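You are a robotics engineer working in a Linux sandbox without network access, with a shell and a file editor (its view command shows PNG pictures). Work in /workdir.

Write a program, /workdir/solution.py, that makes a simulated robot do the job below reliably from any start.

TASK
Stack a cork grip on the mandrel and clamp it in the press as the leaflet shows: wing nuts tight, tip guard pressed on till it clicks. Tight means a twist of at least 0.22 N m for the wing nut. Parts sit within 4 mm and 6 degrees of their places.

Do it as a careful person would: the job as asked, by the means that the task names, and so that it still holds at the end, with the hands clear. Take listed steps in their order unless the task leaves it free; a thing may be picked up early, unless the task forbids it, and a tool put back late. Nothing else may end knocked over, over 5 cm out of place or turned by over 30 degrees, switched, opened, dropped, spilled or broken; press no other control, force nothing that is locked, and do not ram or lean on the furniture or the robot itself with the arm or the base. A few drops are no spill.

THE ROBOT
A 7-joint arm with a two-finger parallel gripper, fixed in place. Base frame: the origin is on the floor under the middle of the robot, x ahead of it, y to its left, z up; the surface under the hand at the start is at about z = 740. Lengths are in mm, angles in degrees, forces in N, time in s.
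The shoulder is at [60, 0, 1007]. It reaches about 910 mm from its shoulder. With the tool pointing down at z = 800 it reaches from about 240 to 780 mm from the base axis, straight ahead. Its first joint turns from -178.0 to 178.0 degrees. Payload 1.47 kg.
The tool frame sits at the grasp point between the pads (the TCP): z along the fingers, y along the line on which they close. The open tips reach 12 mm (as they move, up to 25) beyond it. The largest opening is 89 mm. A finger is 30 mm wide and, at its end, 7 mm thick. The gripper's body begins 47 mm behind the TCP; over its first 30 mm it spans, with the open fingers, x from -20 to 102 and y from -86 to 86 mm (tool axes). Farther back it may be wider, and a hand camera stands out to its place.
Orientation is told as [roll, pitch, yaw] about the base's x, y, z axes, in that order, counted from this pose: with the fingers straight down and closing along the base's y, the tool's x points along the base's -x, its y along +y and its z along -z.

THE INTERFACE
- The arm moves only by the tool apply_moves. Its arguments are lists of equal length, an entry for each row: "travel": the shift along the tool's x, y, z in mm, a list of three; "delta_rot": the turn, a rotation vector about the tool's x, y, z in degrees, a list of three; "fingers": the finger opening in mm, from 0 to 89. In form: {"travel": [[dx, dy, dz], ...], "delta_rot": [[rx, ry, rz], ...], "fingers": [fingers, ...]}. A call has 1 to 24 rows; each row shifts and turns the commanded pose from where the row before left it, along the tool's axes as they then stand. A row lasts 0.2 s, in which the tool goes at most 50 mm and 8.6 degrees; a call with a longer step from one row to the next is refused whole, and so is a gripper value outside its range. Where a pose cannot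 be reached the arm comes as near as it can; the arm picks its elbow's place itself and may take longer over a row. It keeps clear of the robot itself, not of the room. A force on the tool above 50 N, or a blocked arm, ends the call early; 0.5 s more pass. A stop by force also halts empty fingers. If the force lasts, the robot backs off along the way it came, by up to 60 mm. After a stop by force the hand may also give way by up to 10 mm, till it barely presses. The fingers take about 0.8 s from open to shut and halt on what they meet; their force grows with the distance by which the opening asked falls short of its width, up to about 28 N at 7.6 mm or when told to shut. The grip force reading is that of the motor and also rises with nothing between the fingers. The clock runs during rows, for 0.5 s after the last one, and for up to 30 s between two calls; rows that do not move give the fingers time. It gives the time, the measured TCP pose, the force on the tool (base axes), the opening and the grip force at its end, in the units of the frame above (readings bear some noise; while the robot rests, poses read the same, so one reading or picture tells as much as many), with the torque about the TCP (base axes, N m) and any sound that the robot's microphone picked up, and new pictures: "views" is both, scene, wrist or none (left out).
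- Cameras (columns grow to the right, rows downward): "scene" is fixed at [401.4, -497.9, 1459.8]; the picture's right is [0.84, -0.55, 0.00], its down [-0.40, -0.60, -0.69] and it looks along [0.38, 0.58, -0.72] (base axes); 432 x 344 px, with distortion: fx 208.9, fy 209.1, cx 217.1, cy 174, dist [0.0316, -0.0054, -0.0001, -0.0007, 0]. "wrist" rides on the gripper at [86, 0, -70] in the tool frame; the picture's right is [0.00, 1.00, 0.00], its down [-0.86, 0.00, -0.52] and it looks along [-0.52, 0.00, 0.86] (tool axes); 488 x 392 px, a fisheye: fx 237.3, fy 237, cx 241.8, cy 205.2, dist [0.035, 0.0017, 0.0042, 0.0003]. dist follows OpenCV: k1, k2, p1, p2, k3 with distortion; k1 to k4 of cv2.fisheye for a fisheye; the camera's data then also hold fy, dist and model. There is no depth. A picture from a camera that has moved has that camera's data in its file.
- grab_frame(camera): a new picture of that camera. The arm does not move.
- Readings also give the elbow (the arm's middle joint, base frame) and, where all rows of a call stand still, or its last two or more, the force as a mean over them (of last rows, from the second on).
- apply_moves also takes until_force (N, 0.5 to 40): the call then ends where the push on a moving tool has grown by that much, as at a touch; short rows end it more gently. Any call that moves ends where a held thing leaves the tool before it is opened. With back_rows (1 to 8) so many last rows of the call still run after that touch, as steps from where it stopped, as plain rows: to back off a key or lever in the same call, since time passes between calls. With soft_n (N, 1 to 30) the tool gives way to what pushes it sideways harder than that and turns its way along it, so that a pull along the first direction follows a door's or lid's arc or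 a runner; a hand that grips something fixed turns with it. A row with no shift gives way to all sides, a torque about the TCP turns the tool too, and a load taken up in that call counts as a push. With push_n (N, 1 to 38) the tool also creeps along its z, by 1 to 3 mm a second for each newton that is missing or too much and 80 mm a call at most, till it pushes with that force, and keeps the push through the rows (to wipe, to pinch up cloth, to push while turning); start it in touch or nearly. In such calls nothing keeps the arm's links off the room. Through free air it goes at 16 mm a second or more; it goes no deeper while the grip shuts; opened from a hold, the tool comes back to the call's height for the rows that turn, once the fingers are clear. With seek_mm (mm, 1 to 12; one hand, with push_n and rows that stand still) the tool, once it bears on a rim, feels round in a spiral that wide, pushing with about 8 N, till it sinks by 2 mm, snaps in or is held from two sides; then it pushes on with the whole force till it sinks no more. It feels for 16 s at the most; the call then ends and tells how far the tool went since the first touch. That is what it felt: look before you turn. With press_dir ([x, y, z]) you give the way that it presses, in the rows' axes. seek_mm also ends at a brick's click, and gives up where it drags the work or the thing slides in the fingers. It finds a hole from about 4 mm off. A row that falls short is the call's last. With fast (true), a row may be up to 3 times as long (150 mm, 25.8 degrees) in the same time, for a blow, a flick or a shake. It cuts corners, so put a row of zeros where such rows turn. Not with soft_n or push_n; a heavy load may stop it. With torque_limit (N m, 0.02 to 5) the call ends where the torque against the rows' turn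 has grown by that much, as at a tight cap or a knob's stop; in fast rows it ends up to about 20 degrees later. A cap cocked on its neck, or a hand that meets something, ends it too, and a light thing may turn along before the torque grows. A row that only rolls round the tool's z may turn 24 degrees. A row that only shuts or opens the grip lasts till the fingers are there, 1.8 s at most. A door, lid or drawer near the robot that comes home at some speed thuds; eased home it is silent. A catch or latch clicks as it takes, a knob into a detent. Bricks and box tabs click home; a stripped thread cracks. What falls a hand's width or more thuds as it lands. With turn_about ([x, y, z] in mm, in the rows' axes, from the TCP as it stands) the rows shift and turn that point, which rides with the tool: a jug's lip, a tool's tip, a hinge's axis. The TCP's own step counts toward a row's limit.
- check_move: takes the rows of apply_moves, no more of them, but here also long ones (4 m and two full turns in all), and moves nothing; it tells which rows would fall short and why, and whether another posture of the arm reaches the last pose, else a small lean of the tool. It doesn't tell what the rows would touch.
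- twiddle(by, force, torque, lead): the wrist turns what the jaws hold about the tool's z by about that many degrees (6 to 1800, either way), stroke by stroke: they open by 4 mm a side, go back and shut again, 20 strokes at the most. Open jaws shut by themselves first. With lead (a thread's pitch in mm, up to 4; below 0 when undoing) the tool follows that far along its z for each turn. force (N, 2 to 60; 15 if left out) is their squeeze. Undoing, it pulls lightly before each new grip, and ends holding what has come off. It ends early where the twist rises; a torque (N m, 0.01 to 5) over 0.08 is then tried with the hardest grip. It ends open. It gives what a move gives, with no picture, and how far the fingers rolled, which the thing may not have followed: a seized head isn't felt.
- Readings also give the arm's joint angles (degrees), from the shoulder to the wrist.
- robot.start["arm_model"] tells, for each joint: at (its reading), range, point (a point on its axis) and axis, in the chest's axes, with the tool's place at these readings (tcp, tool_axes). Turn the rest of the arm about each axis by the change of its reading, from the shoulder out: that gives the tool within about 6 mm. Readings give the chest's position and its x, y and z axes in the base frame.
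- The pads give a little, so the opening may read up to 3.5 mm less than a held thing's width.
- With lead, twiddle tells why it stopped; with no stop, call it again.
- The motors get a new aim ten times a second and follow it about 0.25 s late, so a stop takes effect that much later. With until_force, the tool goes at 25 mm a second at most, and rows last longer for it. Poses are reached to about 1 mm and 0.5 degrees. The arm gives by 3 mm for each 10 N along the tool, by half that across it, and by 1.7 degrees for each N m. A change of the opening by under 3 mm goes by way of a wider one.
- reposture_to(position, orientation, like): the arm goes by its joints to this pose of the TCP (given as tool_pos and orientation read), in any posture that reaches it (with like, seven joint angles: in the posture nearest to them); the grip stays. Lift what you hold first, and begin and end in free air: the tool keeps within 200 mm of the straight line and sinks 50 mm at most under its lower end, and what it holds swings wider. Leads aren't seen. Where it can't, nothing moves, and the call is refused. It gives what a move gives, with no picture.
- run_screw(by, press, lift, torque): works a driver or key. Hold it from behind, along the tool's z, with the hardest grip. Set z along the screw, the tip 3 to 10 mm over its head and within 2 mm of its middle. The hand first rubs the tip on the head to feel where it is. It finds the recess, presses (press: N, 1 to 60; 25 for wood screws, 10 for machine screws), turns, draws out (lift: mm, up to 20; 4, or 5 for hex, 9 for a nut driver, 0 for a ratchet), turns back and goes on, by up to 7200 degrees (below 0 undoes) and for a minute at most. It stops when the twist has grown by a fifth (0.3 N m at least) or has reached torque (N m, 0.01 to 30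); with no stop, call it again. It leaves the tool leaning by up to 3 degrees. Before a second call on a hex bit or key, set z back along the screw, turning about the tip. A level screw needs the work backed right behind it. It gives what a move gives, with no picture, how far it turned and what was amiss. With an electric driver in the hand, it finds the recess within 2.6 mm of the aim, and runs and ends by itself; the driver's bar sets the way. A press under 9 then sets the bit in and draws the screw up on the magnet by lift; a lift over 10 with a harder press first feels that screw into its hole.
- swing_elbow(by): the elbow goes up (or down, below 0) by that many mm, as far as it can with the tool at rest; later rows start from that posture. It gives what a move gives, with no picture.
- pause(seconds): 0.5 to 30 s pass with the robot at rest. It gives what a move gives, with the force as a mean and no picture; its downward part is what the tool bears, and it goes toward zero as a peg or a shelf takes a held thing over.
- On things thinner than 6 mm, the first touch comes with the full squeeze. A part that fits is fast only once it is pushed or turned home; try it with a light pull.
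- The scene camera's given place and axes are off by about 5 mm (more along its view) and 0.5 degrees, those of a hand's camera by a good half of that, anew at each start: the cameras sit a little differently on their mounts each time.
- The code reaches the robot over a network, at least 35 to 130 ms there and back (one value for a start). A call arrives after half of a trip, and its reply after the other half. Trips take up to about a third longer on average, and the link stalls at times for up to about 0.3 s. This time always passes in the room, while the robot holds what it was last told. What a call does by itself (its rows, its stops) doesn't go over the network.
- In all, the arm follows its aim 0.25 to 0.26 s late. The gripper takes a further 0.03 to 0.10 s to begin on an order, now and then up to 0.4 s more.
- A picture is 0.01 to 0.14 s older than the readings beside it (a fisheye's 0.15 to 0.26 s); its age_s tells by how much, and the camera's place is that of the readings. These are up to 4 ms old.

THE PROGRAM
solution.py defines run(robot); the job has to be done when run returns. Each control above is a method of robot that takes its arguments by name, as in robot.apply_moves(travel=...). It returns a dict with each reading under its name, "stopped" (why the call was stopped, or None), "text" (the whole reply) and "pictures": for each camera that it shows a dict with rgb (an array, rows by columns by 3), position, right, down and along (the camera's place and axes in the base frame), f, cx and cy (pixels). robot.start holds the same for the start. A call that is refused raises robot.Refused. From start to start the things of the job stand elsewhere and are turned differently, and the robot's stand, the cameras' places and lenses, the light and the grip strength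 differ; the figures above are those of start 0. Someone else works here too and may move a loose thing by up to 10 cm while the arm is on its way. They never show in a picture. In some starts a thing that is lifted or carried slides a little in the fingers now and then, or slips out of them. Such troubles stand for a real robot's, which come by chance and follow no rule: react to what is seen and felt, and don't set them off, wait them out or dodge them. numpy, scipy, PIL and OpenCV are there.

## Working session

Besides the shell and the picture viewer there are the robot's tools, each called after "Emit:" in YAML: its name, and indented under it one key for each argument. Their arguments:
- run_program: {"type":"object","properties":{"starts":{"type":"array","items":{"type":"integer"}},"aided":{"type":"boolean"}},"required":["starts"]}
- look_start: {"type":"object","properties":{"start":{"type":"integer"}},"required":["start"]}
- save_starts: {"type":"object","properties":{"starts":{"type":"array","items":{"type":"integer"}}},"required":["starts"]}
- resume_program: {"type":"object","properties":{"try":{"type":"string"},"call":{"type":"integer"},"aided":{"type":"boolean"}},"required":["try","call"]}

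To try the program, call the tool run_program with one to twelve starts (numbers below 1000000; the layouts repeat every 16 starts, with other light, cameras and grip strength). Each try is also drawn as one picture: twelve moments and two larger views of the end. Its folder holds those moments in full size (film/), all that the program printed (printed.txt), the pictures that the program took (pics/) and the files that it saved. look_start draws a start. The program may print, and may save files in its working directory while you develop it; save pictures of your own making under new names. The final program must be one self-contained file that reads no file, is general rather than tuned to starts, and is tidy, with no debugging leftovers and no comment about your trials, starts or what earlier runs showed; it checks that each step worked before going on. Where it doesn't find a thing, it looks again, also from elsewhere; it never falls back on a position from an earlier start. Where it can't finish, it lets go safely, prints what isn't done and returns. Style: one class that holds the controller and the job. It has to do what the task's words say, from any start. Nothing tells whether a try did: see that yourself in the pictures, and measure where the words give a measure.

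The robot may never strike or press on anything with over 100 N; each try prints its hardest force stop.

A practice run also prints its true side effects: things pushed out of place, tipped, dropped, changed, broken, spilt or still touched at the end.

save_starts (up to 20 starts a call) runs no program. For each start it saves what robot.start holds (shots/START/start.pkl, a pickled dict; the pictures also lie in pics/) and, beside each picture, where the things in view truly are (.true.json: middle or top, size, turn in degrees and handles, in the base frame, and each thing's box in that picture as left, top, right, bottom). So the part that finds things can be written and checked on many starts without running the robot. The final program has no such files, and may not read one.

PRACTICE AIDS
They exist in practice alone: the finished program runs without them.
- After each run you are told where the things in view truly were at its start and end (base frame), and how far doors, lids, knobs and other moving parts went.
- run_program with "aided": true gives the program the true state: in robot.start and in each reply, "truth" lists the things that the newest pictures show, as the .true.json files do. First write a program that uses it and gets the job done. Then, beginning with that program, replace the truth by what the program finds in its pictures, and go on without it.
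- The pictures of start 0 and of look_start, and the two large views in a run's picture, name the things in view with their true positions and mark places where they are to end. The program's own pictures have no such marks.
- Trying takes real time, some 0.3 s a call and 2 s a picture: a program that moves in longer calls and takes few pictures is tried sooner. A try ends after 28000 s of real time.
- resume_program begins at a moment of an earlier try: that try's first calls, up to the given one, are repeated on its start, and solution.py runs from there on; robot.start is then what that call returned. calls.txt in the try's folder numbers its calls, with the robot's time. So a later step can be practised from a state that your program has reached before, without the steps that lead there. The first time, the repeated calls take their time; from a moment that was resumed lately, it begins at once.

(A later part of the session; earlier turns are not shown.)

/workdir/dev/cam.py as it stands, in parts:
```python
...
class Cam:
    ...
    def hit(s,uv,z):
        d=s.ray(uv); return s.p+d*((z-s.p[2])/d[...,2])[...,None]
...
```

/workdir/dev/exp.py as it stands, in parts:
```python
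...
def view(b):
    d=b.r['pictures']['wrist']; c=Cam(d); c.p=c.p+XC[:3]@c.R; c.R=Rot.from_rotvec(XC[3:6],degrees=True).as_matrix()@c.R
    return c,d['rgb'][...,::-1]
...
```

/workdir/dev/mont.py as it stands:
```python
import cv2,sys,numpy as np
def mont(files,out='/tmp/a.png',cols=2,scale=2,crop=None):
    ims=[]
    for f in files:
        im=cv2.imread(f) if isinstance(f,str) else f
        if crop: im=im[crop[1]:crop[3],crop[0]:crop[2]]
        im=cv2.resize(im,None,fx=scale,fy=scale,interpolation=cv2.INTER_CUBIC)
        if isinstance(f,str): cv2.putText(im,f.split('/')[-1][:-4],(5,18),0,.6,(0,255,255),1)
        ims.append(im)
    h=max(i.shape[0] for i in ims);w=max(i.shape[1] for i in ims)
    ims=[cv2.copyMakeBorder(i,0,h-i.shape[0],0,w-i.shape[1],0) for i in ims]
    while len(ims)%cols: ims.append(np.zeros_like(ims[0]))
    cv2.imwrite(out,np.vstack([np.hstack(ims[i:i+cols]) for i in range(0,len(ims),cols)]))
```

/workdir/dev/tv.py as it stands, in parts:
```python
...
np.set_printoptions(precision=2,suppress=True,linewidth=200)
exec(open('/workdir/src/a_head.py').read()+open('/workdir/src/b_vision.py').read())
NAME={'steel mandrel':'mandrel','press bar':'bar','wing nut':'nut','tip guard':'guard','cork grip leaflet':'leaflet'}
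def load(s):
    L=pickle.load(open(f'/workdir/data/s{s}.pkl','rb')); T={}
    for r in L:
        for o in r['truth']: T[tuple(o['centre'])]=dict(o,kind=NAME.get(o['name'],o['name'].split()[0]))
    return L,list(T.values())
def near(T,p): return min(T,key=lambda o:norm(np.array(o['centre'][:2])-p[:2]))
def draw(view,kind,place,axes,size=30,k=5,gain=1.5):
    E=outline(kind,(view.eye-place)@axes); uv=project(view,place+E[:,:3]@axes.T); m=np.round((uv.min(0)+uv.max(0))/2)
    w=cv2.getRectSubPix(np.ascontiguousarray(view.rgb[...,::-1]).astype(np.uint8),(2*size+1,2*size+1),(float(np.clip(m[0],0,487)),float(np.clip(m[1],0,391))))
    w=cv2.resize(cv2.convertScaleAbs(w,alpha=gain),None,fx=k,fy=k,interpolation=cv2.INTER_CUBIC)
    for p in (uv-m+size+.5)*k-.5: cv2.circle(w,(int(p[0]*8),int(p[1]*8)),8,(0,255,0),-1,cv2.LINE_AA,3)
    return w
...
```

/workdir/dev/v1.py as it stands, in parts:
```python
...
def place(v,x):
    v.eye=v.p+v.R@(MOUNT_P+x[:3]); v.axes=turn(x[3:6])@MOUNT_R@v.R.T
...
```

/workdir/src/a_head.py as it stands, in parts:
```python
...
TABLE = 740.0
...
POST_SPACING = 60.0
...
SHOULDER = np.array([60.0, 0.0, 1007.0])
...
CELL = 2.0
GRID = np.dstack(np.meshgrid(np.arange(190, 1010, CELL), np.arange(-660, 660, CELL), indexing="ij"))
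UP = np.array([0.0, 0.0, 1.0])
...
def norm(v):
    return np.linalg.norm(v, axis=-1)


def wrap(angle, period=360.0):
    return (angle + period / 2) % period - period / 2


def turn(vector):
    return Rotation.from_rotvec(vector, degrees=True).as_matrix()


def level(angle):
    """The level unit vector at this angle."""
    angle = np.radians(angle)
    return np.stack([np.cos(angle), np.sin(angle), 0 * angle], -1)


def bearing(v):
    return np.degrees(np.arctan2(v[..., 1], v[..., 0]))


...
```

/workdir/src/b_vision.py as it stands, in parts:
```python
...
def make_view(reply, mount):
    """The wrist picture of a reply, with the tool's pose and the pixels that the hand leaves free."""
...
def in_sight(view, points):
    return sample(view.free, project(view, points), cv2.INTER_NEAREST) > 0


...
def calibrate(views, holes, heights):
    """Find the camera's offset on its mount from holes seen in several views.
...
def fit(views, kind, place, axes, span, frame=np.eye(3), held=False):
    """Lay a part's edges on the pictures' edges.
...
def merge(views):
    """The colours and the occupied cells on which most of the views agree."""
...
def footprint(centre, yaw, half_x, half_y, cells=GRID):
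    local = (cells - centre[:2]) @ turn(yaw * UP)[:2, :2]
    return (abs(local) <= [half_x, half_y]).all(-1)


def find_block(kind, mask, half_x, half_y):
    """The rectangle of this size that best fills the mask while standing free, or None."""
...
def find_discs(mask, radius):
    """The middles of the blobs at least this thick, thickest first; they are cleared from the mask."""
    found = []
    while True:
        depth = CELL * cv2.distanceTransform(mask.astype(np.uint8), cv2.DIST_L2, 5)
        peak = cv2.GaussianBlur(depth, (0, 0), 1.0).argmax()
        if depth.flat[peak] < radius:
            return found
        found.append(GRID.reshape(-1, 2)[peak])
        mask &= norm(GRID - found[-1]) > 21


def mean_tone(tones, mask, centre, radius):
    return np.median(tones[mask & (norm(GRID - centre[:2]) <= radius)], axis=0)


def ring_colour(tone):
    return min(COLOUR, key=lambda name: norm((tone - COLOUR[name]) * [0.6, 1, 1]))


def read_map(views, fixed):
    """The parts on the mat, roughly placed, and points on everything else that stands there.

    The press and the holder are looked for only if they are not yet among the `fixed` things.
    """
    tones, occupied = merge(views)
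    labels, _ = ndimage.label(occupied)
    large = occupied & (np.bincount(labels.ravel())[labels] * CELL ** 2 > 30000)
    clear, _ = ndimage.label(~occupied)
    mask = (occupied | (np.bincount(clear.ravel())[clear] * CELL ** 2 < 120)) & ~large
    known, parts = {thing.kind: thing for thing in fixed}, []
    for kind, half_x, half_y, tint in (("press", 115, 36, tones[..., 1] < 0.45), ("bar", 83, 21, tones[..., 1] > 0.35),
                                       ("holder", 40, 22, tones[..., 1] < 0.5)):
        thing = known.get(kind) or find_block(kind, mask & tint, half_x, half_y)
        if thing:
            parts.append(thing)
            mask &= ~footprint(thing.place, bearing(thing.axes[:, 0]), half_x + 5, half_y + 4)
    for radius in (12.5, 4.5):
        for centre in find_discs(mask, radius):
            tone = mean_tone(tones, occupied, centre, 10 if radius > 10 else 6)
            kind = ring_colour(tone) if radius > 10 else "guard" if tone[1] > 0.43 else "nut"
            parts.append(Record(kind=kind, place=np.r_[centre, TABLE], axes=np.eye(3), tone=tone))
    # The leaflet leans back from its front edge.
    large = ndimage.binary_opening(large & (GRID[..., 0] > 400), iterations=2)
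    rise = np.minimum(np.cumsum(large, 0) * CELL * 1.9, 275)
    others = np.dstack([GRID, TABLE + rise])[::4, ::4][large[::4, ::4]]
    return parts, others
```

View /tmp/a.png

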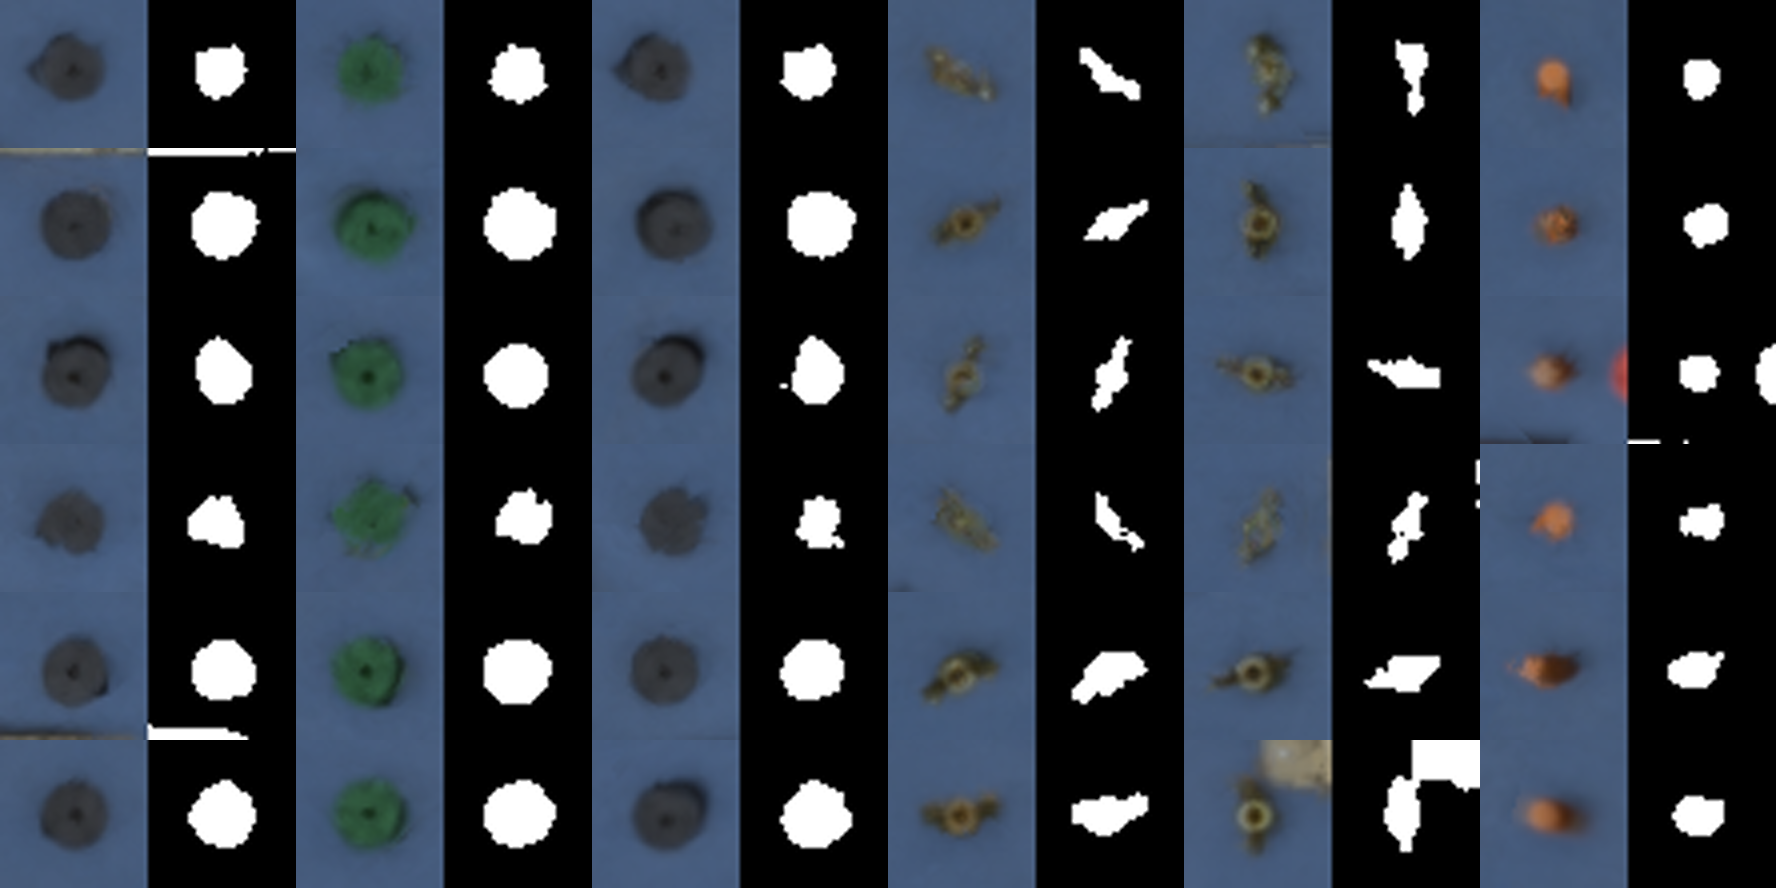

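```bash
cd /workdir/src; python3 - <<'E'
s=open('b_vision.py').read()
a=s.index('def read_map')
s=s[:a]+'''def read_map(views, fixed):
    """The parts on the mat, roughly placed, and points on everything else that stands there.

    The press and the holder are looked for only if they are not yet among the `fixed` things.
    """
    tones, occupied = merge(views)
    labels, _ = ndimage.label(occupied)
    foreign = (np.bincount(labels.ravel())[labels] * CELL ** 2 > 30000) | (norm(GRID - SHOULDER[:2]) > 890)
    foreign = occupied & (foreign | (abs(GRID[..., 1]) > 630))
    gaps, _ = ndimage.label(~occupied)
    mask = (occupied | (np.bincount(gaps.ravel())[gaps] * CELL ** 2 < 120)) & ~foreign
    parts = []
    for kind, half_x, half_y, tint in (("press", 115, 36, tones[..., 1] < 0.45), ("bar", 83, 21, tones[..., 1] > 0.35),
                                       ("holder", 40, 22, tones[..., 1] < 0.5)):
        part = fixed.get(kind) or find_block(kind, mask & tint, half_x, half_y)
        if part:
            parts.append(part)
            mask &= ~footprint(part.place, bearing(part.axes[:, 0]), half_x + 5, half_y + 4)
    for centre in find_discs(mask, 11.5):
        kind = ring_colour(np.median(tones[norm(GRID - centre) < 10], axis=0))
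        parts.append(Record(kind=kind, place=np.r_[centre, TABLE], axes=np.eye(3)))
    for centre in find_discs(mask, 4.5):
        _, red, yellow = np.median(tones[occupied & (norm(GRID - centre) < 7)], axis=0)
        if yellow > 0.28:
            parts.append(Record(kind="guard" if red > 0.82 * yellow else "nut", place=np.r_[centre, TABLE], axes=np.eye(3)))
    # The leaflet leans back from its front edge; the other things are smaller.
    foreign = ndimage.binary_opening(foreign & (GRID[..., 0] > 400), iterations=2)
    rise = np.minimum(np.cumsum(foreign, 0) * CELL * 1.9, 275)
    return parts, np.dstack([GRID, TABLE + rise])[::4, ::4][foreign[::4, ::4]]


def holes_of(parts):
    """The holes in these parts' top faces, and the heights at which each may lie."""
    holes, heights = [], []
    for part in parts:
        tops = dict(plain=(12.7, 25.4), red=(12.7,), green=(12.7,), bar=(15.0,), press=(25.0,)).get(part.kind)
        for x in (-POST_SPACING, 0, POST_SPACING) if part.kind == "bar" else (0,) if tops else ():
            holes.append(part.place + part.axes @ [x, 0, np.mean(tops)])
            heights.append(TABLE + np.array(tops))
    return holes, heights


def sharpen(part, views):
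    """Fit a part of the map to the views that show it best; this also tells plain rings from long ones."""
    views = [view for view in views if in_sight(view, part.place + 18 * level(np.arange(0, 360, 60))).all()]
    views = sorted(views, key=lambda view: norm((view.eye - part.place)[:2]))[:6 if part.kind == "press" else 3]
    spin = dict(nut=95, bar=4, press=3, holder=6).get(part.kind, 0)
    fits = {kind: fit(views, kind, part.place, part.axes, [7, 7, 0, 0, 0, spin])
            for kind in (("plain", "long") if part.kind == "plain" else (part.kind,))}
    part.kind = max(fits, key=lambda kind: fits[kind][2])
    part.place, part.axes, part.strength = fits[part.kind]
    part.all = {k: round(v[2], 2) for k, v in fits.items()}

'''
a=s.index('def mean_tone'); b=s.index('def ring_colour')
s=s[:a]+s[b:]
open('b_vision.py','w').write(s)
E
cat > /tmp/t.py <<'E'
exec(open('/workdir/dev/tv.py').read())
out={}
from collections import defaultdict
ST=defaultdict(list)
for s in range(16):
    L,T=load(s); t=time.time(); V=[make_view(r,np.zeros(6)) for r in L]; P,O=read_map(V,{})
    m,pts=calibrate(V,*holes_of(P)); t1=time.time()-t
    P,O=read_map(V,{})
    for p in P: sharpen(p,V)
    msg=[]; hit=set()
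    for p in P:
        if p.kind=='press': pr=p; continue
        o=near(T,p.place); e=p.place[:2]-o['centre'][:2]; d=norm(e); k={'mandrel':'holder'}.get(o['kind'],o['kind'])
        ye=wrap(bearing(p.axes[:,0])-o['yaw'],180) if k in('nut','bar') else 0
        if k!=p.kind or d>1.5 or abs(ye)>5: msg.append(f"{p.kind}@{p.place[:2]} {p.all} (true {o['kind']} {e} {ye:.0f})")
        else: ST[k].append(np.r_[e,ye,p.strength,p.strength-min(p.all.values())])
        if k==p.kind: hit.add(id(o))
    print(s,round(t1,1),round(time.time()-t,1),m,pr.place[:2],round(bearing(pr.axes[:,0]),2),msg,'missed',[(o['kind'],o['centre']) for o in T if id(o) not in hit and o['kind'] not in('leaflet','epoxy')])
    out[s]=(m,[vars(p) for p in P],O)
pickle.dump(out,open('/workdir/data/maps.pkl','wb'))
for k,A in ST.items(): A=np.array(A); print(k,len(A),A.mean(0),A.std(0),A.min(0)[3:])
E
python3 /tmp/t.py
```

```text
0 3.5 7.9 [ 1.28 -1.08 -7.8   0.01 -0.07 -0.17] [599.86  29.96] 89.88 ["holder@[729.16 199.66] {'holder': 0.67} (true mandrel [-1.84  1.66] 0)"] missed []
1 3.3 7.6 [-1.07  0.57  3.1   0.24 -0.16  0.04] [599.88 -20.04] 89.92 ["holder@[729.1  150.13] {'holder': 0.66} (true mandrel [-1.9   2.13] 0)"] missed []
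2 3.1 7.4 [-0.12  1.3  -3.17  0.07  0.14 -0.25] [599.97  29.99] 89.8 ["holder@[729.75 200.25] {'holder': 0.62} (true mandrel [-1.25  2.25] 0)"] missed []
3 3.1 7.3 [-0.54  0.32 -1.32  0.17  0.19  0.06] [649.69 -19.9 ] 90.01 ["holder@[779.03 152.36] {'holder': 0.65} (true mandrel [-1.97  4.36] 0)", "nut@[ 485.57 -295.33] {'nut': 0.59} (true nut [0.57 6.67] 1)"] missed []
4 3.1 7.6 [ 0.87  0.77  3.39 -0.08 -0.02  0.09] [599.91  30.27] 90.01 ["holder@[729.88 200.68] {'holder': 0.67} (true mandrel [-1.12  2.68] 0)", "nut@[493.14  13.68] {'nut': 0.64} (true nut [-0.86 -6.32] 5)", "nut@[ 528.87 -128.11] {'nut': 0.63} (true nut [-0.13 -0.11] -7)"] missed []
5 3.1 7.5 [ 2.28 -1.77 -5.16  0.08 -0.24  0.22] [599.5  -69.88] 90.04 ["holder@[728.79  99.51] {'holder': 0.61} (true mandrel [-2.21  1.51] 0)", "nut@[494.9  13.1] {'nut': 0.58} (true nut [ 2.9 -3.9] -11)", "nut@[ 711.75 -116.37] {'nut': 0.59} (true nut [-0.25  0.63] 8)"] missed []
6 3.1 7.6 [ 0.09  2.31  0.01  0.09  0.24 -0.2 ] [600.17  29.76] 89.82 ["holder@[730.12 200.14] {'holder': 0.66} (true mandrel [-0.88  2.14] 0)"] missed []
7 3.1 7.6 [-1.57  1.3  -5.83  0.12  0.26 -0.5 ] [599.91  79.89] 89.95 ["holder@[729.42 249.69] {'holder': 0.67} (true mandrel [-1.58  1.69] 0)"] missed []
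8 3.3 7.9 [-0.28  1.2  -2.56  0.06  0.    0.2 ] [600.05  30.02] 89.91 ["holder@[730.2  199.87] {'holder': 0.64} (true mandrel [-0.8   1.87] 0)", "nut@[861.34  35.97] {'nut': 0.78} (true nut [ 0.34 -0.03] -6)"] missed []
9 3.1 7.7 [ 0.94 -0.38 -0.32  0.05  0.1   0.11] [599.84 -19.71] 89.97 ["holder@[729.3  150.25] {'holder': 0.69} (true mandrel [-1.7   2.25] 0)"] missed []
10 3.3 7.9 [-3.19 -0.   -0.47  0.24  0.29  0.31] [ 599.91 -120.15] 90.01 ["holder@[729.79  49.44] {'holder': 0.66} (true mandrel [-1.21  1.44] 0)"] missed []
11 3.1 7.7 [ 0.6  -1.51 -2.5  -0.11 -0.09 -0.39] [599.71 -70.  ] 89.96 ["holder@[729.06  99.74] {'holder': 0.67} (true mandrel [-1.94  1.74] 0)", "nut@[ 462.45 -396.62] {'nut': 0.66} (true nut [ 1.45 -4.62] 1)"] missed []
12 3.4 8.0 [-2.65  0.62  2.62  0.18  0.23 -0.3 ] [650.17 -19.97] 89.91 ["holder@[779.37 151.83] {'holder': 0.71} (true mandrel [-1.63  3.83] 0)"] missed []
13 3.4 7.9 [-3.21  1.33  0.07  0.07  0.28  0.18] [ 599.92 -119.76] 89.99 ["holder@[729.56  49.79] {'holder': 0.68} (true mandrel [-1.44  1.79] 0)", "nut@[880.05  69.53] {'nut': 0.77} (true nut [-4.95  3.53] 1)", "nut@[ 510.05 -414.93] {'nut': 0.67} (true nut [-0.95  7.07] -1)"] missed []
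14 3.1 7.6 [-1.62 -2.42  0.46 -0.   -0.26  0.03] [ 599.89 -169.7 ] 90.09 ["holder@[729.29  -0.56] {'holder': 0.66} (true mandrel [-1.71  1.44] 0)", "guard@[ 376.46 -458.88] {'guard': 1.0} (true guard [-0.54 -1.88] 0)", "nut@[362.21 -68.97] {'nut': 0.64} (true nut [2.21 1.03] -68)"] missed []
15 3.2 7.6 [ 1.11  1.06  0.42 -0.19  0.32 -0.11] [650.08 -70.32] 90.06 ["holder@[779.35 100.98] {'holder': 0.67} (true mandrel [-1.65  2.98] 0)"] missed []
bar 16 [ 0.    0.08 -0.02  0.93  0.  ] [0.31 0.37 0.29 0.06 0.  ] [ 0.83 -0.  ]
red 32 [ 0.18  0.13  0.    1.03 -0.  ] [0.34 0.37 0.   0.07 0.  ] [ 0.9 -0. ]
long 32 [ 0.03 -0.08  0.    0.86  0.2 ] [0.42 0.42 0.   0.07 0.05] [0.72 0.07]
plain 48 [ 0.04 -0.15  0.    0.86  0.23] [0.42 0.42 0.   0.06 0.05] [0.75 0.15]
green 16 [-0.1   0.09  0.    0.8  -0.  ] [0.32 0.5  0.   0.06 0.  ] [ 0.71 -0.  ]
black 32 [ 0.06 -0.02  0.    0.76  0.  ] [0.37 0.36 0.   0.05 0.  ] [ 0.66 -0.  ]
nut 22 [-0.01 -0.05 -0.1   0.78 -0.  ] [0.41 0.49 2.03 0.07 0.  ] [ 0.63 -0.  ]
guard 15 [-0.14  0.04  0.    1.01  0.  ] [0.5  0.31 0.   0.05 0.  ] [ 0.92 -0.  ]
```

```bash
cd /workdir/src; python3 - <<'E'
s=open('b_vision.py').read()
a=s.index('    for centre in find_discs(mask, 4.5):'); b=s.index('    # The leaflet leans')
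s=s[:a]+'''    small = mask.copy()
    for centre in find_discs(mask, 4.5):
        _, red, yellow = np.median(tones[occupied & (norm(GRID - centre) < 7)], axis=0)
        for _ in range(3):
            cells = GRID[small & (norm(GRID - centre) < 23)]
            centre = cells.mean(0)
        if yellow > 0.28:
            parts.append(Record(kind="guard" if red > 0.82 * yellow else "nut", place=np.r_[centre, TABLE],
                                axes=turn(bearing(np.linalg.eigh(np.cov(cells.T))[1][:, 1]) * UP)))
'''+s[b:]
s=s.replace('nut=95','nut=20').replace("mask &= norm(GRID - found[-1]) > 21","mask &= norm(GRID - found[-1]) > (21 if radius > 10 else 25)")
open('b_vision.py','w').write(s)
E
cat > /tmp/t.py <<'E'
exec(open('/workdir/dev/tv.py').read())
M=pickle.load(open('/workdir/data/maps.pkl','rb'))
ims=[]
for s in range(16):
    L,T=load(s); V=[make_view(r,M[s][0]) for r in L]
    P,O=read_map(V,{}); msg=[]
    for p in P:
        if p.kind in('nut','guard'):
            o=near(T,p.place); e0=np.r_[p.place[:2]-o['centre'][:2],wrap(bearing(p.axes[:,0])-o['yaw'],180)*(p.kind=='nut')]
            sharpen(p,V); e=np.r_[p.place[:2]-o['centre'][:2],wrap(bearing(p.axes[:,0])-o['yaw'],180)*(p.kind=='nut')]
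            msg.append(f'{p.kind[0]}{o["kind"][0]} {e0.round(0)} {e.round(1)}')
        if p.kind=='holder' and s<4:
            W=sorted([v for v in V if in_sight(v,p.place+18*level(np.arange(0,360,60))).all()],key=lambda v:norm((v.eye-p.place)[:2]))[:4]
            pl,ax,st=fit(W,'holder',p.place,p.axes,[5,5,8,0,0,5]); print('holder',pl,st)
            ims+=[draw(v,'holder',pl,ax,size=38,k=4) for v in W]
    print(s,*msg)
mont(ims,cols=6,scale=1)
E
python3 /tmp/t.py
```

```text
holder [730.   200.36 736.43] 0.6838549971580505
0 nn [-1.  1. -7.] [0.5 0.3 0. ] gg [0. 0. 0.] [-0.2  0.3  0. ] nn [-1.  0.  1.] [-0.2  0.2  0.1]
holder [729.63 150.36 736.07] 0.6900011897087097
1 gg [-0.  1.  0.] [-0.5  0.5  0. ] nn [0. 1. 1.] [-0.2 -0.4  0.3] nn [-0.  0.  1.] [-0.   0.4  0.3]
holder [730.48 200.52 736.16] 0.63972008228302
2 gg [ 0.  0. -0.] [-0.1  0.4 -0. ] nn [ 1. -1. -6.] [ 0.6 -0.4 -0.6] nn [-2. -0.  0.] [-0.2  0.2 -0.2]
holder [779.72 150.78 737.09] 0.6614487767219543
3 gg [0. 1. 0.] [0.4 0.3 0. ] nn [-1.  2.  2.] [-0.1  0.7  0.2] nn [-0.  1. -0.] [ 0.1  0.4 -0.7]
4 gg [ 0.  1. -0.] [ 0.1  0.4 -0. ] nn [-1. -0.  1.] [-0.4  0.6  0.7] nn [-1.  1.  1.] [-0.1 -0.1 -0.7]
5 gg [-1. -0. -0.] [-1.1  0.1 -0. ] nn [-1.  0.  1.] [-0.4  0.2  0.6] nn [-1.  1.  1.] [-0.3  0.6  0.6]
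6 gg [-1. -0. -0.] [-0.6 -0.2 -0. ] nn [-0. -1. -1.] [ 0.2 -1.  -0.9] nn [-1. -0. -1.] [ 0.1 -0.3 -0.3]
7 gg [-0. -0. -0.] [-0.8 -0.2 -0. ] nn [-1. -0.  1.] [-0.3 -0.4 -0.1] nn [-1. -1. -3.] [ 0.1 -0.2 -0.8]
8 nn [ 0. -2.  9.] [ 0.4 -0.  -3.6] nn [1. 2. 4.] [ 0.7  0.1 -0.6] gg [ 0. -1.  0.] [ 0.3 -0.4  0. ]
9 nn [ 0.  1. -2.] [0.3 1.3 0.9] gg [-1.  0. -0.] [-0.5  0.4 -0. ] nn [-1.  1.  2.] [-0.3  0.1  0.5]
10 gg [ 1. -1. -0.] [ 0.5 -0.7 -0. ] nn [-1.  0. -0.] [-0.4 -0.3  1. ] nn [-0.  1.  6.] [-0.2 -0.2  0.8]
11 nn [-2. -0.  1.] [-0.8 -0.2  0.7] gg [-0.  0.  0.] [-0.5  0.3  0. ] nn [-1.  1.  3.] [-0.1  0.3  0.6]
12 gg [ 1. -1.  0.] [0.6 0.2 0. ] nn [-1. -0.  4.] [-0.   0.2  0.2] nn [1. 1. 0.] [ 0.6  0.3 -0.3]
13 nn [-0.  0.  3.] [-0.2 -0.4 -0.7] gg [-0.  0.  0.] [-0.3 -0.3  0. ] nn [1. 2. 2.] [ 0.4  0.9 -0.1]
14 gg [-0. -1. -0.] [-0.5 -2.1 -0. ] nn [-1.  0. -6.] [ 0.2 -0.5 -0.4] nn [-1. -0.  1.] [ 0.6 -0.1 -3.4]
15 gg [ 0. -0.  0.] [0.4 0.  0. ] nn [0. 0. 2.] [ 0.2 -0.3  0.4] nn [-1. -2. -1.] [ 0.1 -0.7 -0.8]
```

View /tmp/a.png

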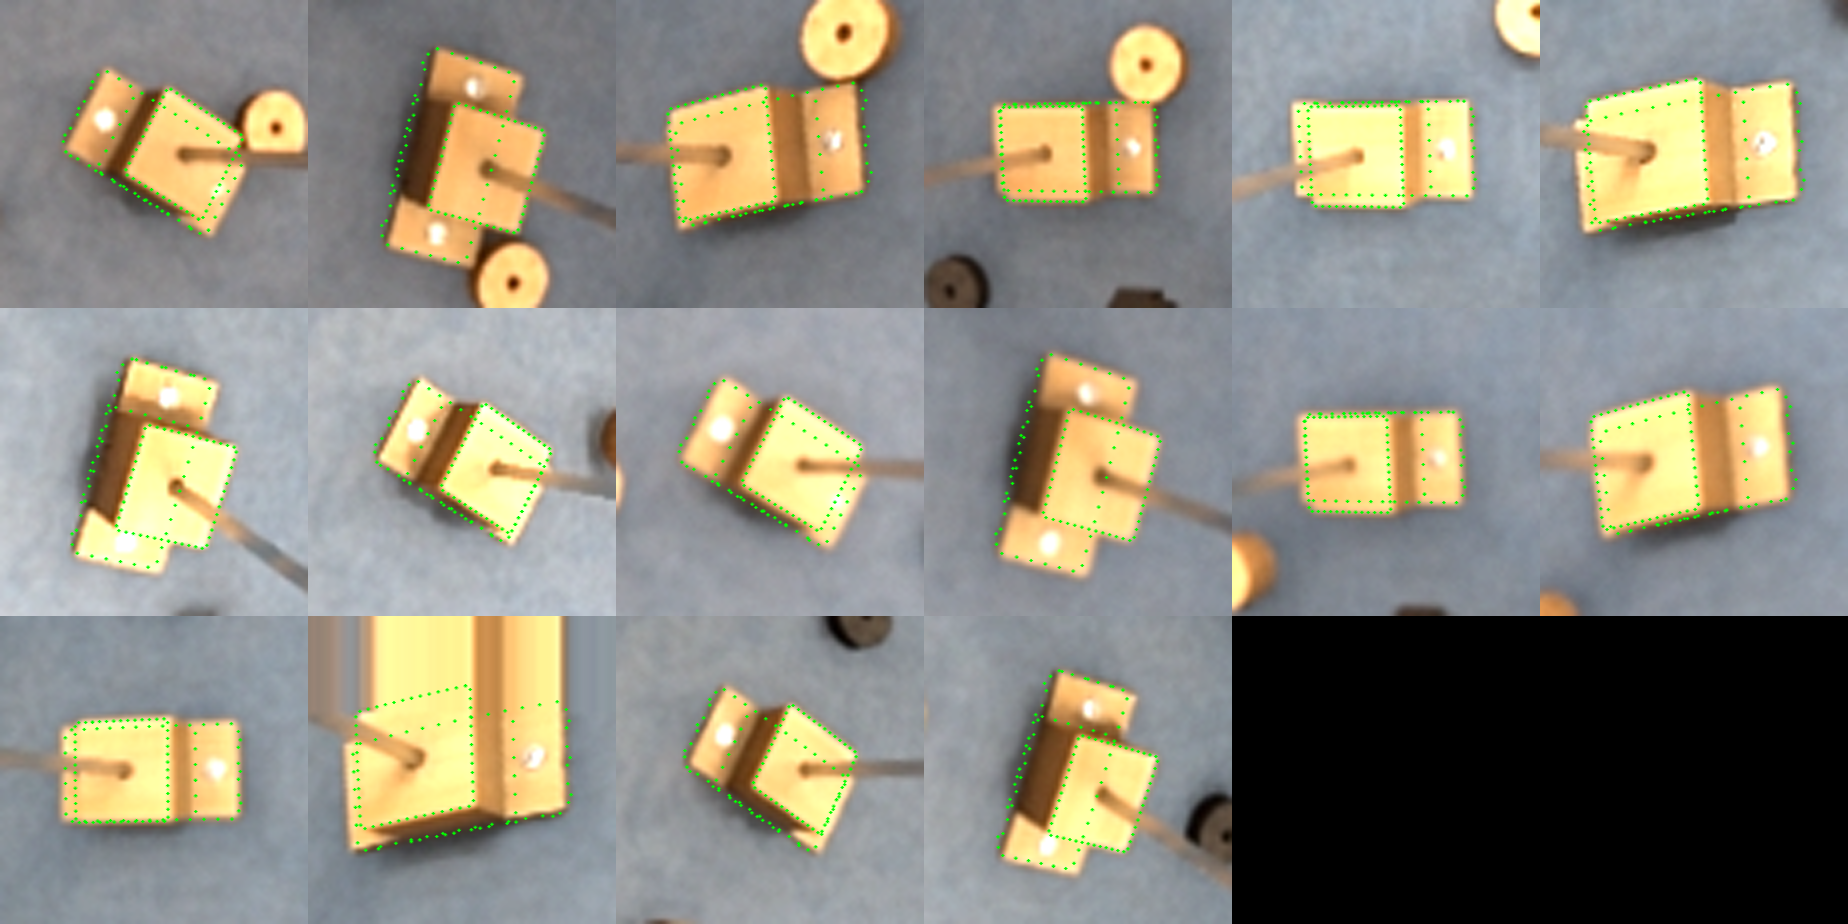

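```bash
cd /workdir/runs; for r in 019 020; do echo == $r; sed -n '/^def roll/,$p' ${r}_start0/solution.py | cut -c1-250; cut -c1-170 ${r}_start0/printed.txt | tail -42; done
```

```text
== 019
def roll(b,deg,limit=None,step=12,views='none'):
    n=int(np.ceil(abs(deg)/step)); k={'torque_limit':limit} if limit else {}
    b.take(b.robot.apply_moves(travel=[[0,0,0]]*n,delta_rot=[[0,0,deg/n]]*n,fingers=[b.gap]*n,views=views,**k))
    b.cp,b.cR=b.p.copy(),b.R.copy()
def stroke(b,dz=.625,views='none'):
    tr=[[0,0,0]]*10+[[0,0,dz/8]]*8; ro=[[0,0,0]]+[[0,0,-22.5]]*8+[[0,0,0]]+[[0,0,22.5]]*8; fi=[46]*9+[0]*9
    b.take(b.robot.apply_moves(travel=tr,delta_rot=ro,fingers=fi,views=views))
def run(robot):
    t0=time.time()
    b=B(robot,0.)
    def log(tag): b.show(tag); b.truth('nut','bar'); print('  real',round(time.time()-t0))
    stroke(b,views='wrist'); log('n2')
    b.hold(1,gap=46); b.by([0,0,20]); R=hand(19); p=np.array([600.3,89.8,968]); b.go(p+[0,0,20],R); b.go(p,R); b.fine(p,R,n=1); b.hold(1,gap=0)
    roll(b,180,step=22.5,views='wrist'); log('n1')
    for k in range(4):
        b.hold(1,gap=46); roll(b,-180,step=22.5); b.go(p-[0,0,1],b.cR); b.hold(1,gap=0)
        for j in range(3):
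            roll(b,60,step=15,views='wrist'); log('n1')
            if abs(b.r['torque'][2])>.3 or time.time()-t0>300: return
n2 t 670.1 [599.8, -29.8, 967.8] [0.1, -0.2, 20.0] F [-1.5, -0.4, 2.2] T [0.0, -0.02, 0.0] gap 3.2 24.7  
     press bar [600.0, 30.0, 924.0] -90.0 0 [916.0, 931.0]
     wing nut [600.0, 90.0, 943.0] -161.0 0 [933.0, 953.0]
     wing nut [600.0, -30.0, 943.0] -160.0 0 [933.0, 953.0]
  real 8
n1 t 682.3 [599.6, 89.9, 966.5] [0.2, 0.2, 18.7] F [-4.8, -0.5, 0.1] T [0.06, -0.12, 0.01] gap 3.2 24.7  
     press bar [600.0, 30.0, 924.0] -90.0 0 [916.0, 931.0]
     wing nut [600.0, 90.0, 942.0] 19.0 0 [932.0, 952.0]
     wing nut [600.0, -30.0, 943.0] -160.0 0 [933.0, 953.0]
  real 21
n1 t 689.5 [600.4, 89.7, 967.8] [-0.3, -0.1, 138.8] F [0.2, 1.6, 0.8] T [0.01, 0.01, 0.0] gap 3.3 25.0  
     press bar [600.0, 30.0, 924.0] -90.0 0 [916.0, 931.0]
     wing nut [600.0, 90.0, 942.0] -41.0 0 [932.0, 952.0]
     wing nut [600.0, -30.0, 943.0] -160.0 0 [933.0, 953.0]
  real 31
n1 t 690.9 [600.1, 89.5, 967.5] [0.1, -0.1, 79.2] F [-2.1, -0.8, 1.6] T [0.03, 0.01, 0.06] gap 3.3 25.3  
     press bar [600.0, 30.0, 924.0] -90.0 0 [916.0, 931.0]
     wing nut [600.0, 90.0, 942.0] -101.0 0 [932.0, 952.0]
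     wing nut [600.0, -30.0, 943.0] -160.0 0 [933.0, 953.0]
  real 34
n1 t 692.2 [599.3, 90.1, 967.2] [0.2, 0.0, 19.1] F [-3.9, -0.9, 0.3] T [0.0, -0.03, 0.01] gap 3.3 25.1  
     press bar [600.0, 30.0, 924.0] -90.0 0 [916.0, 931.0]
     wing nut [600.0, 90.0, 942.0] -161.0 0 [932.0, 952.0]
     wing nut [600.0, -30.0, 943.0] -160.0 0 [933.0, 953.0]
  real 37
n1 t 699.0 [599.7, 90.2, 967.1] [-0.4, -0.2, 138.9] F [2.1, 2.4, 0.4] T [0.04, 0.01, 0.05] gap 3.1 25.0  
     press bar [600.0, 30.0, 924.0] -90.0 0 [916.0, 931.0]
     wing nut [600.0, 90.0, 942.0] 139.0 0 [932.0, 952.0]
     wing nut [600.0, -30.0, 943.0] -160.0 0 [933.0, 953.0]
  real 44
n1 t 700.4 [599.9, 90.4, 966.9] [-0.2, -0.3, 79.1] F [2.1, 3.1, 3.0] T [-0.03, 0.02, 0.06] gap 3.1 24.9  
     press bar [600.0, 30.0, 924.0] -90.0 0 [916.0, 931.0]
     wing nut [600.0, 90.0, 941.0] 79.0 0 [931.0, 951.0]
     wing nut [600.0, -30.0, 943.0] -160.0 0 [933.0, 953.0]
  real 47
n1 t 701.7 [600.0, 90.3, 966.8] [0.0, -0.3, 20.0] F [3.0, 2.2, 1.6] T [0.0, 0.06, 0.71] gap 4.1 25.9  
     press bar [600.0, 31.0, 924.0] -89.0 1 [916.0, 933.0]
     wing nut [600.0, 90.0, 941.0] 22.0 0 [931.0, 951.0]
     wing nut [600.0, -30.0, 943.0] -158.0 0 [933.0, 953.0]
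  real 53
== 020
def roll(b,deg,limit=None,step=12,views='none'):
    n=int(np.ceil(abs(deg)/step)); k={'torque_limit':limit} if limit else {}
    b.take(b.robot.apply_moves(travel=[[0,0,0]]*n,delta_rot=[[0,0,deg/n]]*n,fingers=[b.gap]*n,views=views,**k))
    b.cp,b.cR=b.p.copy(),b.R.copy()
def run(robot):
    t0=time.time()
    b=B(robot,0.)
    def log(tag): b.show(tag); b.truth('nut','bar','mandrel'); print('  real',round(time.time()-t0))
    b.hold(2,views='wrist'); log('held')
    b.hold(1,gap=46); b.by([0,0,20],views='wrist'); log('open')
    R=hand(22); p=np.array([600.3,-29.9,968]); b.go(p+[0,0,20],R,views='wrist'); log('over'); b.go(p,R); b.hold(1,gap=0,views='wrist'); log('closed')
    for k in range(10):
        roll(b,4,step=2,views='wrist'); log('n2')
        if abs(b.r['torque'][2])>.4 or time.time()-t0>300: break
    b.hold(1,gap=46); b.by([0,0,20],views='wrist'); log('open')
    b.hold(10,views='wrist'); log('wait')
held t 702.7 [600.0, 90.2, 966.9] [0.0, -0.3, 19.9] F [1.5, 1.6, 1.3] T [0.0, 0.0, 0.66] gap 3.7 25.5  {'mean force': [1.75, 1.92, 1.82]}
     steel mandrel [600.0, 30.0, 849.0] 90.0 0 [743.0, 955.0]
     press bar [600.0, 31.0, 924.0] -89.0 1 [916.0, 933.0]
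     wing nut [600.0, 90.0, 941.0] 22.0 0 [931.0, 951.0]
     wing nut [600.0, -30.0, 943.0] -158.0 0 [933.0, 953.0]
  real 6
open t 704.6 [599.2, 89.2, 986.3] [-0.1, 0.2, 19.3] F [-0.7, 0.2, 0.5] T [0.04, -0.02, -0.02] gap 46.1 0.1  
     steel mandrel [600.0, 30.0, 849.0] 90.0 0 [743.0, 955.0]
     press bar [600.0, 31.0, 924.0] -89.0 1 [916.0, 933.0]
     wing nut [600.0, 90.0, 941.0] 25.0 0 [931.0, 951.0]
     wing nut [600.0, -30.0, 943.0] -155.0 0 [933.0, 953.0]
  real 17
OUT t 706.9 [599.1, 55.0, 987.4] [-0.1, 0.1, -32.4] F [0.2, -0.3, -0.2] T [0.0, 0.0, 0.03] gap 46.1 0.2  {'out of reach, approached as far as the arm can': 'row 8 (row 8:
Traceback (most recent call last):
  File "solution.py", line 154, in run
    R=hand(22); p=np.array([600.3,-29.9,968]); b.go(p+[0,0,20],R,views='wrist'); log('over'); b.go(p,R); b.hold(1,gap=0,views='wrist'); log('closed')
                                               ~~~~^^^^^^^^^^^^^^^^^^^^^^^^^^^^
  File "solution.py", line 73, in go
    s.take(s.robot.apply_moves(travel=tr[:24],delta_rot=ro[:24],fingers=[s.gap]*len(tr[:24]),views=views if last else 'none',**k))
    ~~~~~~^^^^^^^^^^^^^^^^^^^^^^^^^^^^^^^^^^^^^^^^^^^^^^^^^^^^^^^^^^^^^^^^^^^^^^^^^^^^^^^^^^^^^^^^^^^^^^^^^^^^^^^^^^^^^^^^^^^^^^^^
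  File "solution.py", line 49, in take
    if any('out of reach' in k for k in r): s.show('OUT'); raise SystemError('reach')
                                                           ^^^^^^^^^^^^^^^^^^^^^^^^^^
SystemError: reach
```

```bash
cd /workdir/runs; cut -c1-200 022_start0/printed.txt | head -14; echo; cut -c1-200 021_start0/printed.txt | head -18; grep -h "stopped" 01[2-8]_start0/printed.txt | cut -c1-220 | sort | uniq | head -8; sed -n '/^def run/,$p' 018_start0/solution.py | cut -c1-220;  cut -c1-170 018_start0/printed.txt | grep -v "bar\|real" | head -40
```

```text
over 745.7 -153.0 [-0.03, -0.02, 0.01] 45.7 [(90.0, 27.0), (-30.0, 150.0)]  real 4
closed 747.9 -153.1 [0.04, 0.02, 0.06] 3.3 [(90.0, 27.0), (-30.0, 151.0)]  real 10
n1 748.9 -155.4 [0.01, 0.04, 0.49] 3.6 [(90.0, 26.0), (-30.0, 151.0)]  real 17
n1 749.8 -158.1 [0.06, -0.05, 0.53] 4.0 [(90.0, 23.0), (-30.0, 151.0)]  real 22
n1 750.8 -161.1 [0.08, -0.03, 0.67] 4.4 [(90.0, 21.0), (-30.0, 151.0)]  real 30
n1 751.8 -163.9 [0.05, -0.08, 0.75] 5.3 [(90.0, 20.0), (-30.0, 151.0)]  real 37
open 753.7 -165.5 [-0.01, -0.01, 0.02] 46.0 [(90.0, 21.0), (-30.0, 153.0)]  real 41
     tip guard [306.0, -232.0, 749.0] 137.0 0 [740.0, 758.0]
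closed t 764.1 [306.1, -232.2, 770.5] [0.1, -0.1, 143.4] F [0.9, -1.0, -0.1] T [0.01, -0.02, 0.02] gap 16.1 27.7  {'mean force': [0.13, 0.24, 0.12]}
[ 0.27  0.   30.5 ]
     tip guard [305.0, -233.0, 784.0] 137.0 0 [774.0, 793.0]
 t 769.7 [601.0, 30.6, 1011.7] [-0.1, -0.2, -180.0] F [0.8, 0.6, 0.0] T [0.03, -0.04, 0.01] gap 15.6 27.9  {'mean force': [0.68, 0.15, 0.5]}
     steel mandrel [600.0, 30.0, 849.0] 90.0 0 [743.0, 955.0]
     tip guard [601.0, 31.0, 990.0] 169.0 0 [981.0, 1000.0]

open 703.8 19.0 [0.01, 0.0, 0.02] 46.1 [(90.0, 25.0), (-30.0, -155.0)]  real 18
back 706.1 -160.8 [0.01, -0.02, 0.0] 46.1 [(90.0, 26.0), (-30.0, -155.0)]  real 30
wait 708.8 -160.9 [-0.02, 0.03, 0.01] 46.1 [(90.0, 26.0), (-30.0, -155.0)]  real 34
wait 711.4 -160.9 [0.03, -0.01, -0.01] 46.1 [(90.0, 26.0), (-30.0, -155.0)]  real 37
wait 713.9 -160.9 [0.0, 0.02, -0.03] 46.1 [(90.0, 26.0), (-30.0, -155.0)]  real 41
wait 716.5 -160.9 [0.0, 0.01, 0.0] 46.1 [(90.0, 26.0), (-30.0, -155.0)]  real 44
over 717.8 -155.1 [-0.03, -0.04, 0.02] 46.1 [(90.0, 26.0), (-30.0, -155.0)]  real 48
closed 719.9 -155.1 [0.02, -0.01, 0.03] 3.3 [(90.0, 26.0), (-30.0, -155.0)]  real 56
n2 720.9 -158.6 [0.01, 0.04, 0.13] 3.3 [(90.0, 26.0), (-30.0, -158.0)]  real 66
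n2 721.9 -162.7 [0.06, 0.0, 0.2] 3.3 [(90.0, 26.0), (-30.0, -162.0)]  real 75
n2 722.8 -166.6 [0.02, 0.01, 0.16] 3.3 [(90.0, 26.0), (-30.0, -166.0)]  real 84
n2 723.8 -170.5 [0.01, 0.03, 0.23] 3.3 [(90.0, 26.0), (-30.0, -170.0)]  real 92
n2 724.8 -174.7 [-0.01, -0.05, 0.29] 3.6 [(90.0, 26.0), (-30.0, -174.0)]  real 100
n2 725.7 -178.6 [-0.02, -0.01, 0.27] 3.6 [(90.0, 26.0), (-30.0, -178.0)]  real 109
n2 726.7 177.5 [-0.01, 0.05, 0.27] 3.6 [(90.0, 26.0), (-30.0, 178.0)]  real 117
n2 727.7 173.3 [-0.05, -0.01, 0.3] 3.6 [(90.0, 26.0), (-30.0, 174.0)]  real 125
n2 728.6 169.4 [-0.01, 0.02, 0.28] 3.6 [(90.0, 27.0), (-30.0, 170.0)]  real 133
n2 729.6 165.6 [-0.01, 0.01, 0.32] 3.6 [(90.0, 27.0), (-30.0, 166.0)]  real 141
   down t 469.5 [600.2, 30.0, 942.5] [-0.1, 0.4, 89.9] F [0.0, -1.1, 0.0] T [0.03, 0.01, 0.0] gap 39.9 28.0 stopped in row 22: the force on the tool changed b 
stopped in row 13: the torque grew by the amount asked; the commanded pose is now the measured one
touch t 493.9 [599.9, 89.5, 965.9] [-0.2, 0.0, 89.8] F [-0.1, -0.2, -0.1] T [0.03, 0.07, 0.05] gap 16.0 27.9 stopped in row 7: the force on the tool changed by 
touch t 606.1 [596.9, -30.9, 968.1] [-0.2, 5.7, -159.9] F [-0.8, -0.5, 0.3] T [0.04, -0.01, 0.02] gap 15.8 28.6 stopped in row 7: the force on the tool changed by 
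touch t 644.0 [596.2, -31.2, 967.0] [0.2, 5.7, -159.9] F [0.8, -0.4, 0.2] T [0.06, 0.01, -0.07] gap 15.9 27.6 stopped in row 7: the force on the tool changed by 
turned 0.1 t 715.5 [600.4, -29.9, 968.5] [0.0, -0.1, 160.5] F [-0.5, 0.1, 1.4] T [-0.03, -0.12, -0.09] gap 3.4 25.4 stopped in row 2: the torque grew by the amount as 
turned 0.15 t 717.6 [600.5, -29.9, 968.5] [0.0, -0.3, 159.4] F [0.0, -0.6, -0.4] T [-0.14, -0.1, -0.07] gap 3.4 25.0 stopped in row 2: the torque grew by the amount as 
turned 0.2 t 719.7 [600.6, -29.9, 968.4] [0.1, -0.4, 157.1] F [0.9, -0.7, -1.1] T [0.11, 0.2, -0.01] gap 3.4 25.7 stopped in row 3: the torque grew by the amount as 
def run(robot):
    t0=time.time()
    b=B(robot,0.)
    b.hold(1,gap=46); b.by([0,0,30],views='wrist'); b.truth('nut','bar')
    g,R=grasp_pose((730,-289.5),12,6,741.5)
    b.go([600,0,995],hand(-50)); b.go([640,-250,980],R,gap=30); b.go(g+[0,0,60],R)
    b.go(g,R,until_force=6); b.fine(g,R,n=1)
    b.hold(1,gap=0); b.show('closed'); off=b.R.T@(np.array([730,-289.5,740])-b.p); off[1]=0; print(off)
    b.by([0,0,35]); b.go([640,-250,990],R); R=hand(20,6)
    T=np.array([600.3,-30.3,941.5])
    b.go(T+[0,0,25]-R@off,R)
    p=T+[0,0,4]-R@off; b.go(p,R); b.fine(p,R,n=1)
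    b.by([0,0,-12],step=1,until_force=4,views='wrist'); b.show('touch'); print(b.p+b.R@off); b.truth('nut')
    b.hold(1,gap=46)
    R=hand(20); p=T+[0,0,34.5]; b.go(p,R); b.fine(p,R,n=1); b.hold(1,gap=0); b.show('closed')
    roll(b,180,step=22.5); b.show('turned')
    for i in range(9):
        stroke(b,views='wrist' if i>6 else 'none'); b.show('turned'); b.truth('nut','bar'); print(time.time()-t0)
    print(time.time()-t0)
     wing nut [600.0, 90.0, 943.0] -161.0 0 [933.0, 953.0]
     wing nut [730.0, -289.0, 750.0] 12.0 0 [740.0, 760.0]
closed t 596.1 [727.3, -289.3, 768.2] [-0.1, 5.8, -167.6] F [1.0, 0.2, 0.8] T [-0.03, 0.0, 0.03] gap 15.8 28.1  {'mean force': [0.14, -0.15, 0.07]}
[-0.27  0.   28.32]
touch t 606.1 [596.9, -30.9, 968.1] [-0.2, 5.7, -159.9] F [-0.8, -0.5, 0.3] T [0.04, -0.01, 0.02] gap 15.8 28.6 stopped in row 7: the force on the tool changed by 
[599.26 -29.93 939.9 ]
     wing nut [600.0, 90.0, 943.0] -161.0 0 [933.0, 953.0]
     wing nut [600.0, -30.0, 950.0] 19.0 0 [940.0, 960.0]
closed t 609.9 [599.7, -30.0, 974.9] [-0.3, -0.1, -160.0] F [-0.3, 2.0, 0.0] T [0.02, 0.0, -0.03] gap 3.3 25.8  {'mean force': [-0.54, 0.49, -0.06]}
turned t 612.0 [600.3, -29.7, 974.4] [0.2, -0.2, 19.9] F [2.2, 2.8, 0.5] T [0.01, -0.01, 0.04] gap 3.3 25.3  
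turned t 617.6 [600.4, -29.6, 974.5] [0.2, -0.2, 19.9] F [1.3, 2.5, -0.1] T [0.02, 0.05, 0.05] gap 3.3 25.4  
     wing nut [600.0, 90.0, 943.0] -161.0 0 [933.0, 953.0]
     wing nut [600.0, -30.0, 948.0] 20.0 0 [938.0, 958.0]
35.97178912162781
turned t 623.1 [600.4, -29.7, 974.1] [0.2, -0.1, 19.6] F [2.3, 1.7, 1.4] T [0.06, 0.06, 0.04] gap 3.3 25.5  
     wing nut [600.0, 90.0, 943.0] -161.0 0 [933.0, 953.0]
     wing nut [600.0, -30.0, 948.0] -160.0 0 [938.0, 958.0]
40.8921754360199
turned t 629.0 [600.7, -29.5, 973.5] [0.0, -0.1, 19.7] F [-1.0, 0.8, 2.0] T [0.0, 0.03, 0.06] gap 3.3 25.1  
     wing nut [600.0, 90.0, 943.0] -161.0 0 [933.0, 953.0]
     wing nut [600.0, -30.0, 947.0] 20.0 0 [937.0, 957.0]
46.3181939125061
turned t 634.3 [600.3, -29.7, 972.2] [0.1, -0.1, 19.7] F [0.4, 0.9, 0.6] T [0.0, 0.05, 0.05] gap 3.3 24.7  
     wing nut [600.0, 90.0, 943.0] -161.0 0 [933.0, 953.0]
     wing nut [600.0, -30.0, 946.0] -160.0 0 [936.0, 956.0]
50.673712491989136
turned t 639.9 [600.0, -29.9, 971.9] [0.4, 0.0, 19.7] F [-2.9, 0.7, 1.9] T [0.04, -0.05, 0.05] gap 3.3 24.7  
     wing nut [600.0, 90.0, 943.0] -161.0 0 [933.0, 953.0]
     wing nut [600.0, -30.0, 946.0] 20.0 0 [936.0, 956.0]
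54.88278675079346
turned t 646.0 [600.5, -29.5, 970.1] [0.1, -0.1, 19.8] F [0.0, -0.8, -0.4] T [-0.04, -0.01, 0.03] gap 3.3 24.7  
     wing nut [600.0, 90.0, 943.0] -161.0 0 [933.0, 953.0]
     wing nut [600.0, -30.0, 945.0] -160.0 0 [935.0, 955.0]
60.15620708465576
turned t 651.7 [599.9, -30.0, 970.7] [0.3, -0.1, 19.7] F [-2.6, 0.6, 1.8] T [0.02, 0.01, 0.01] gap 3.3 25.0  
     wing nut [600.0, 90.0, 943.0] -161.0 0 [933.0, 953.0]
     wing nut [600.0, -30.0, 945.0] 20.0 0 [935.0, 955.0]
64.48422527313232
turned t 657.7 [600.3, -29.7, 969.1] [0.1, -0.2, 19.9] F [-1.5, 0.3, 0.7] T [0.0, 0.02, 0.0] gap 3.3 25.6  
     wing nut [600.0, 90.0, 943.0] -161.0 0 [933.0, 953.0]
```

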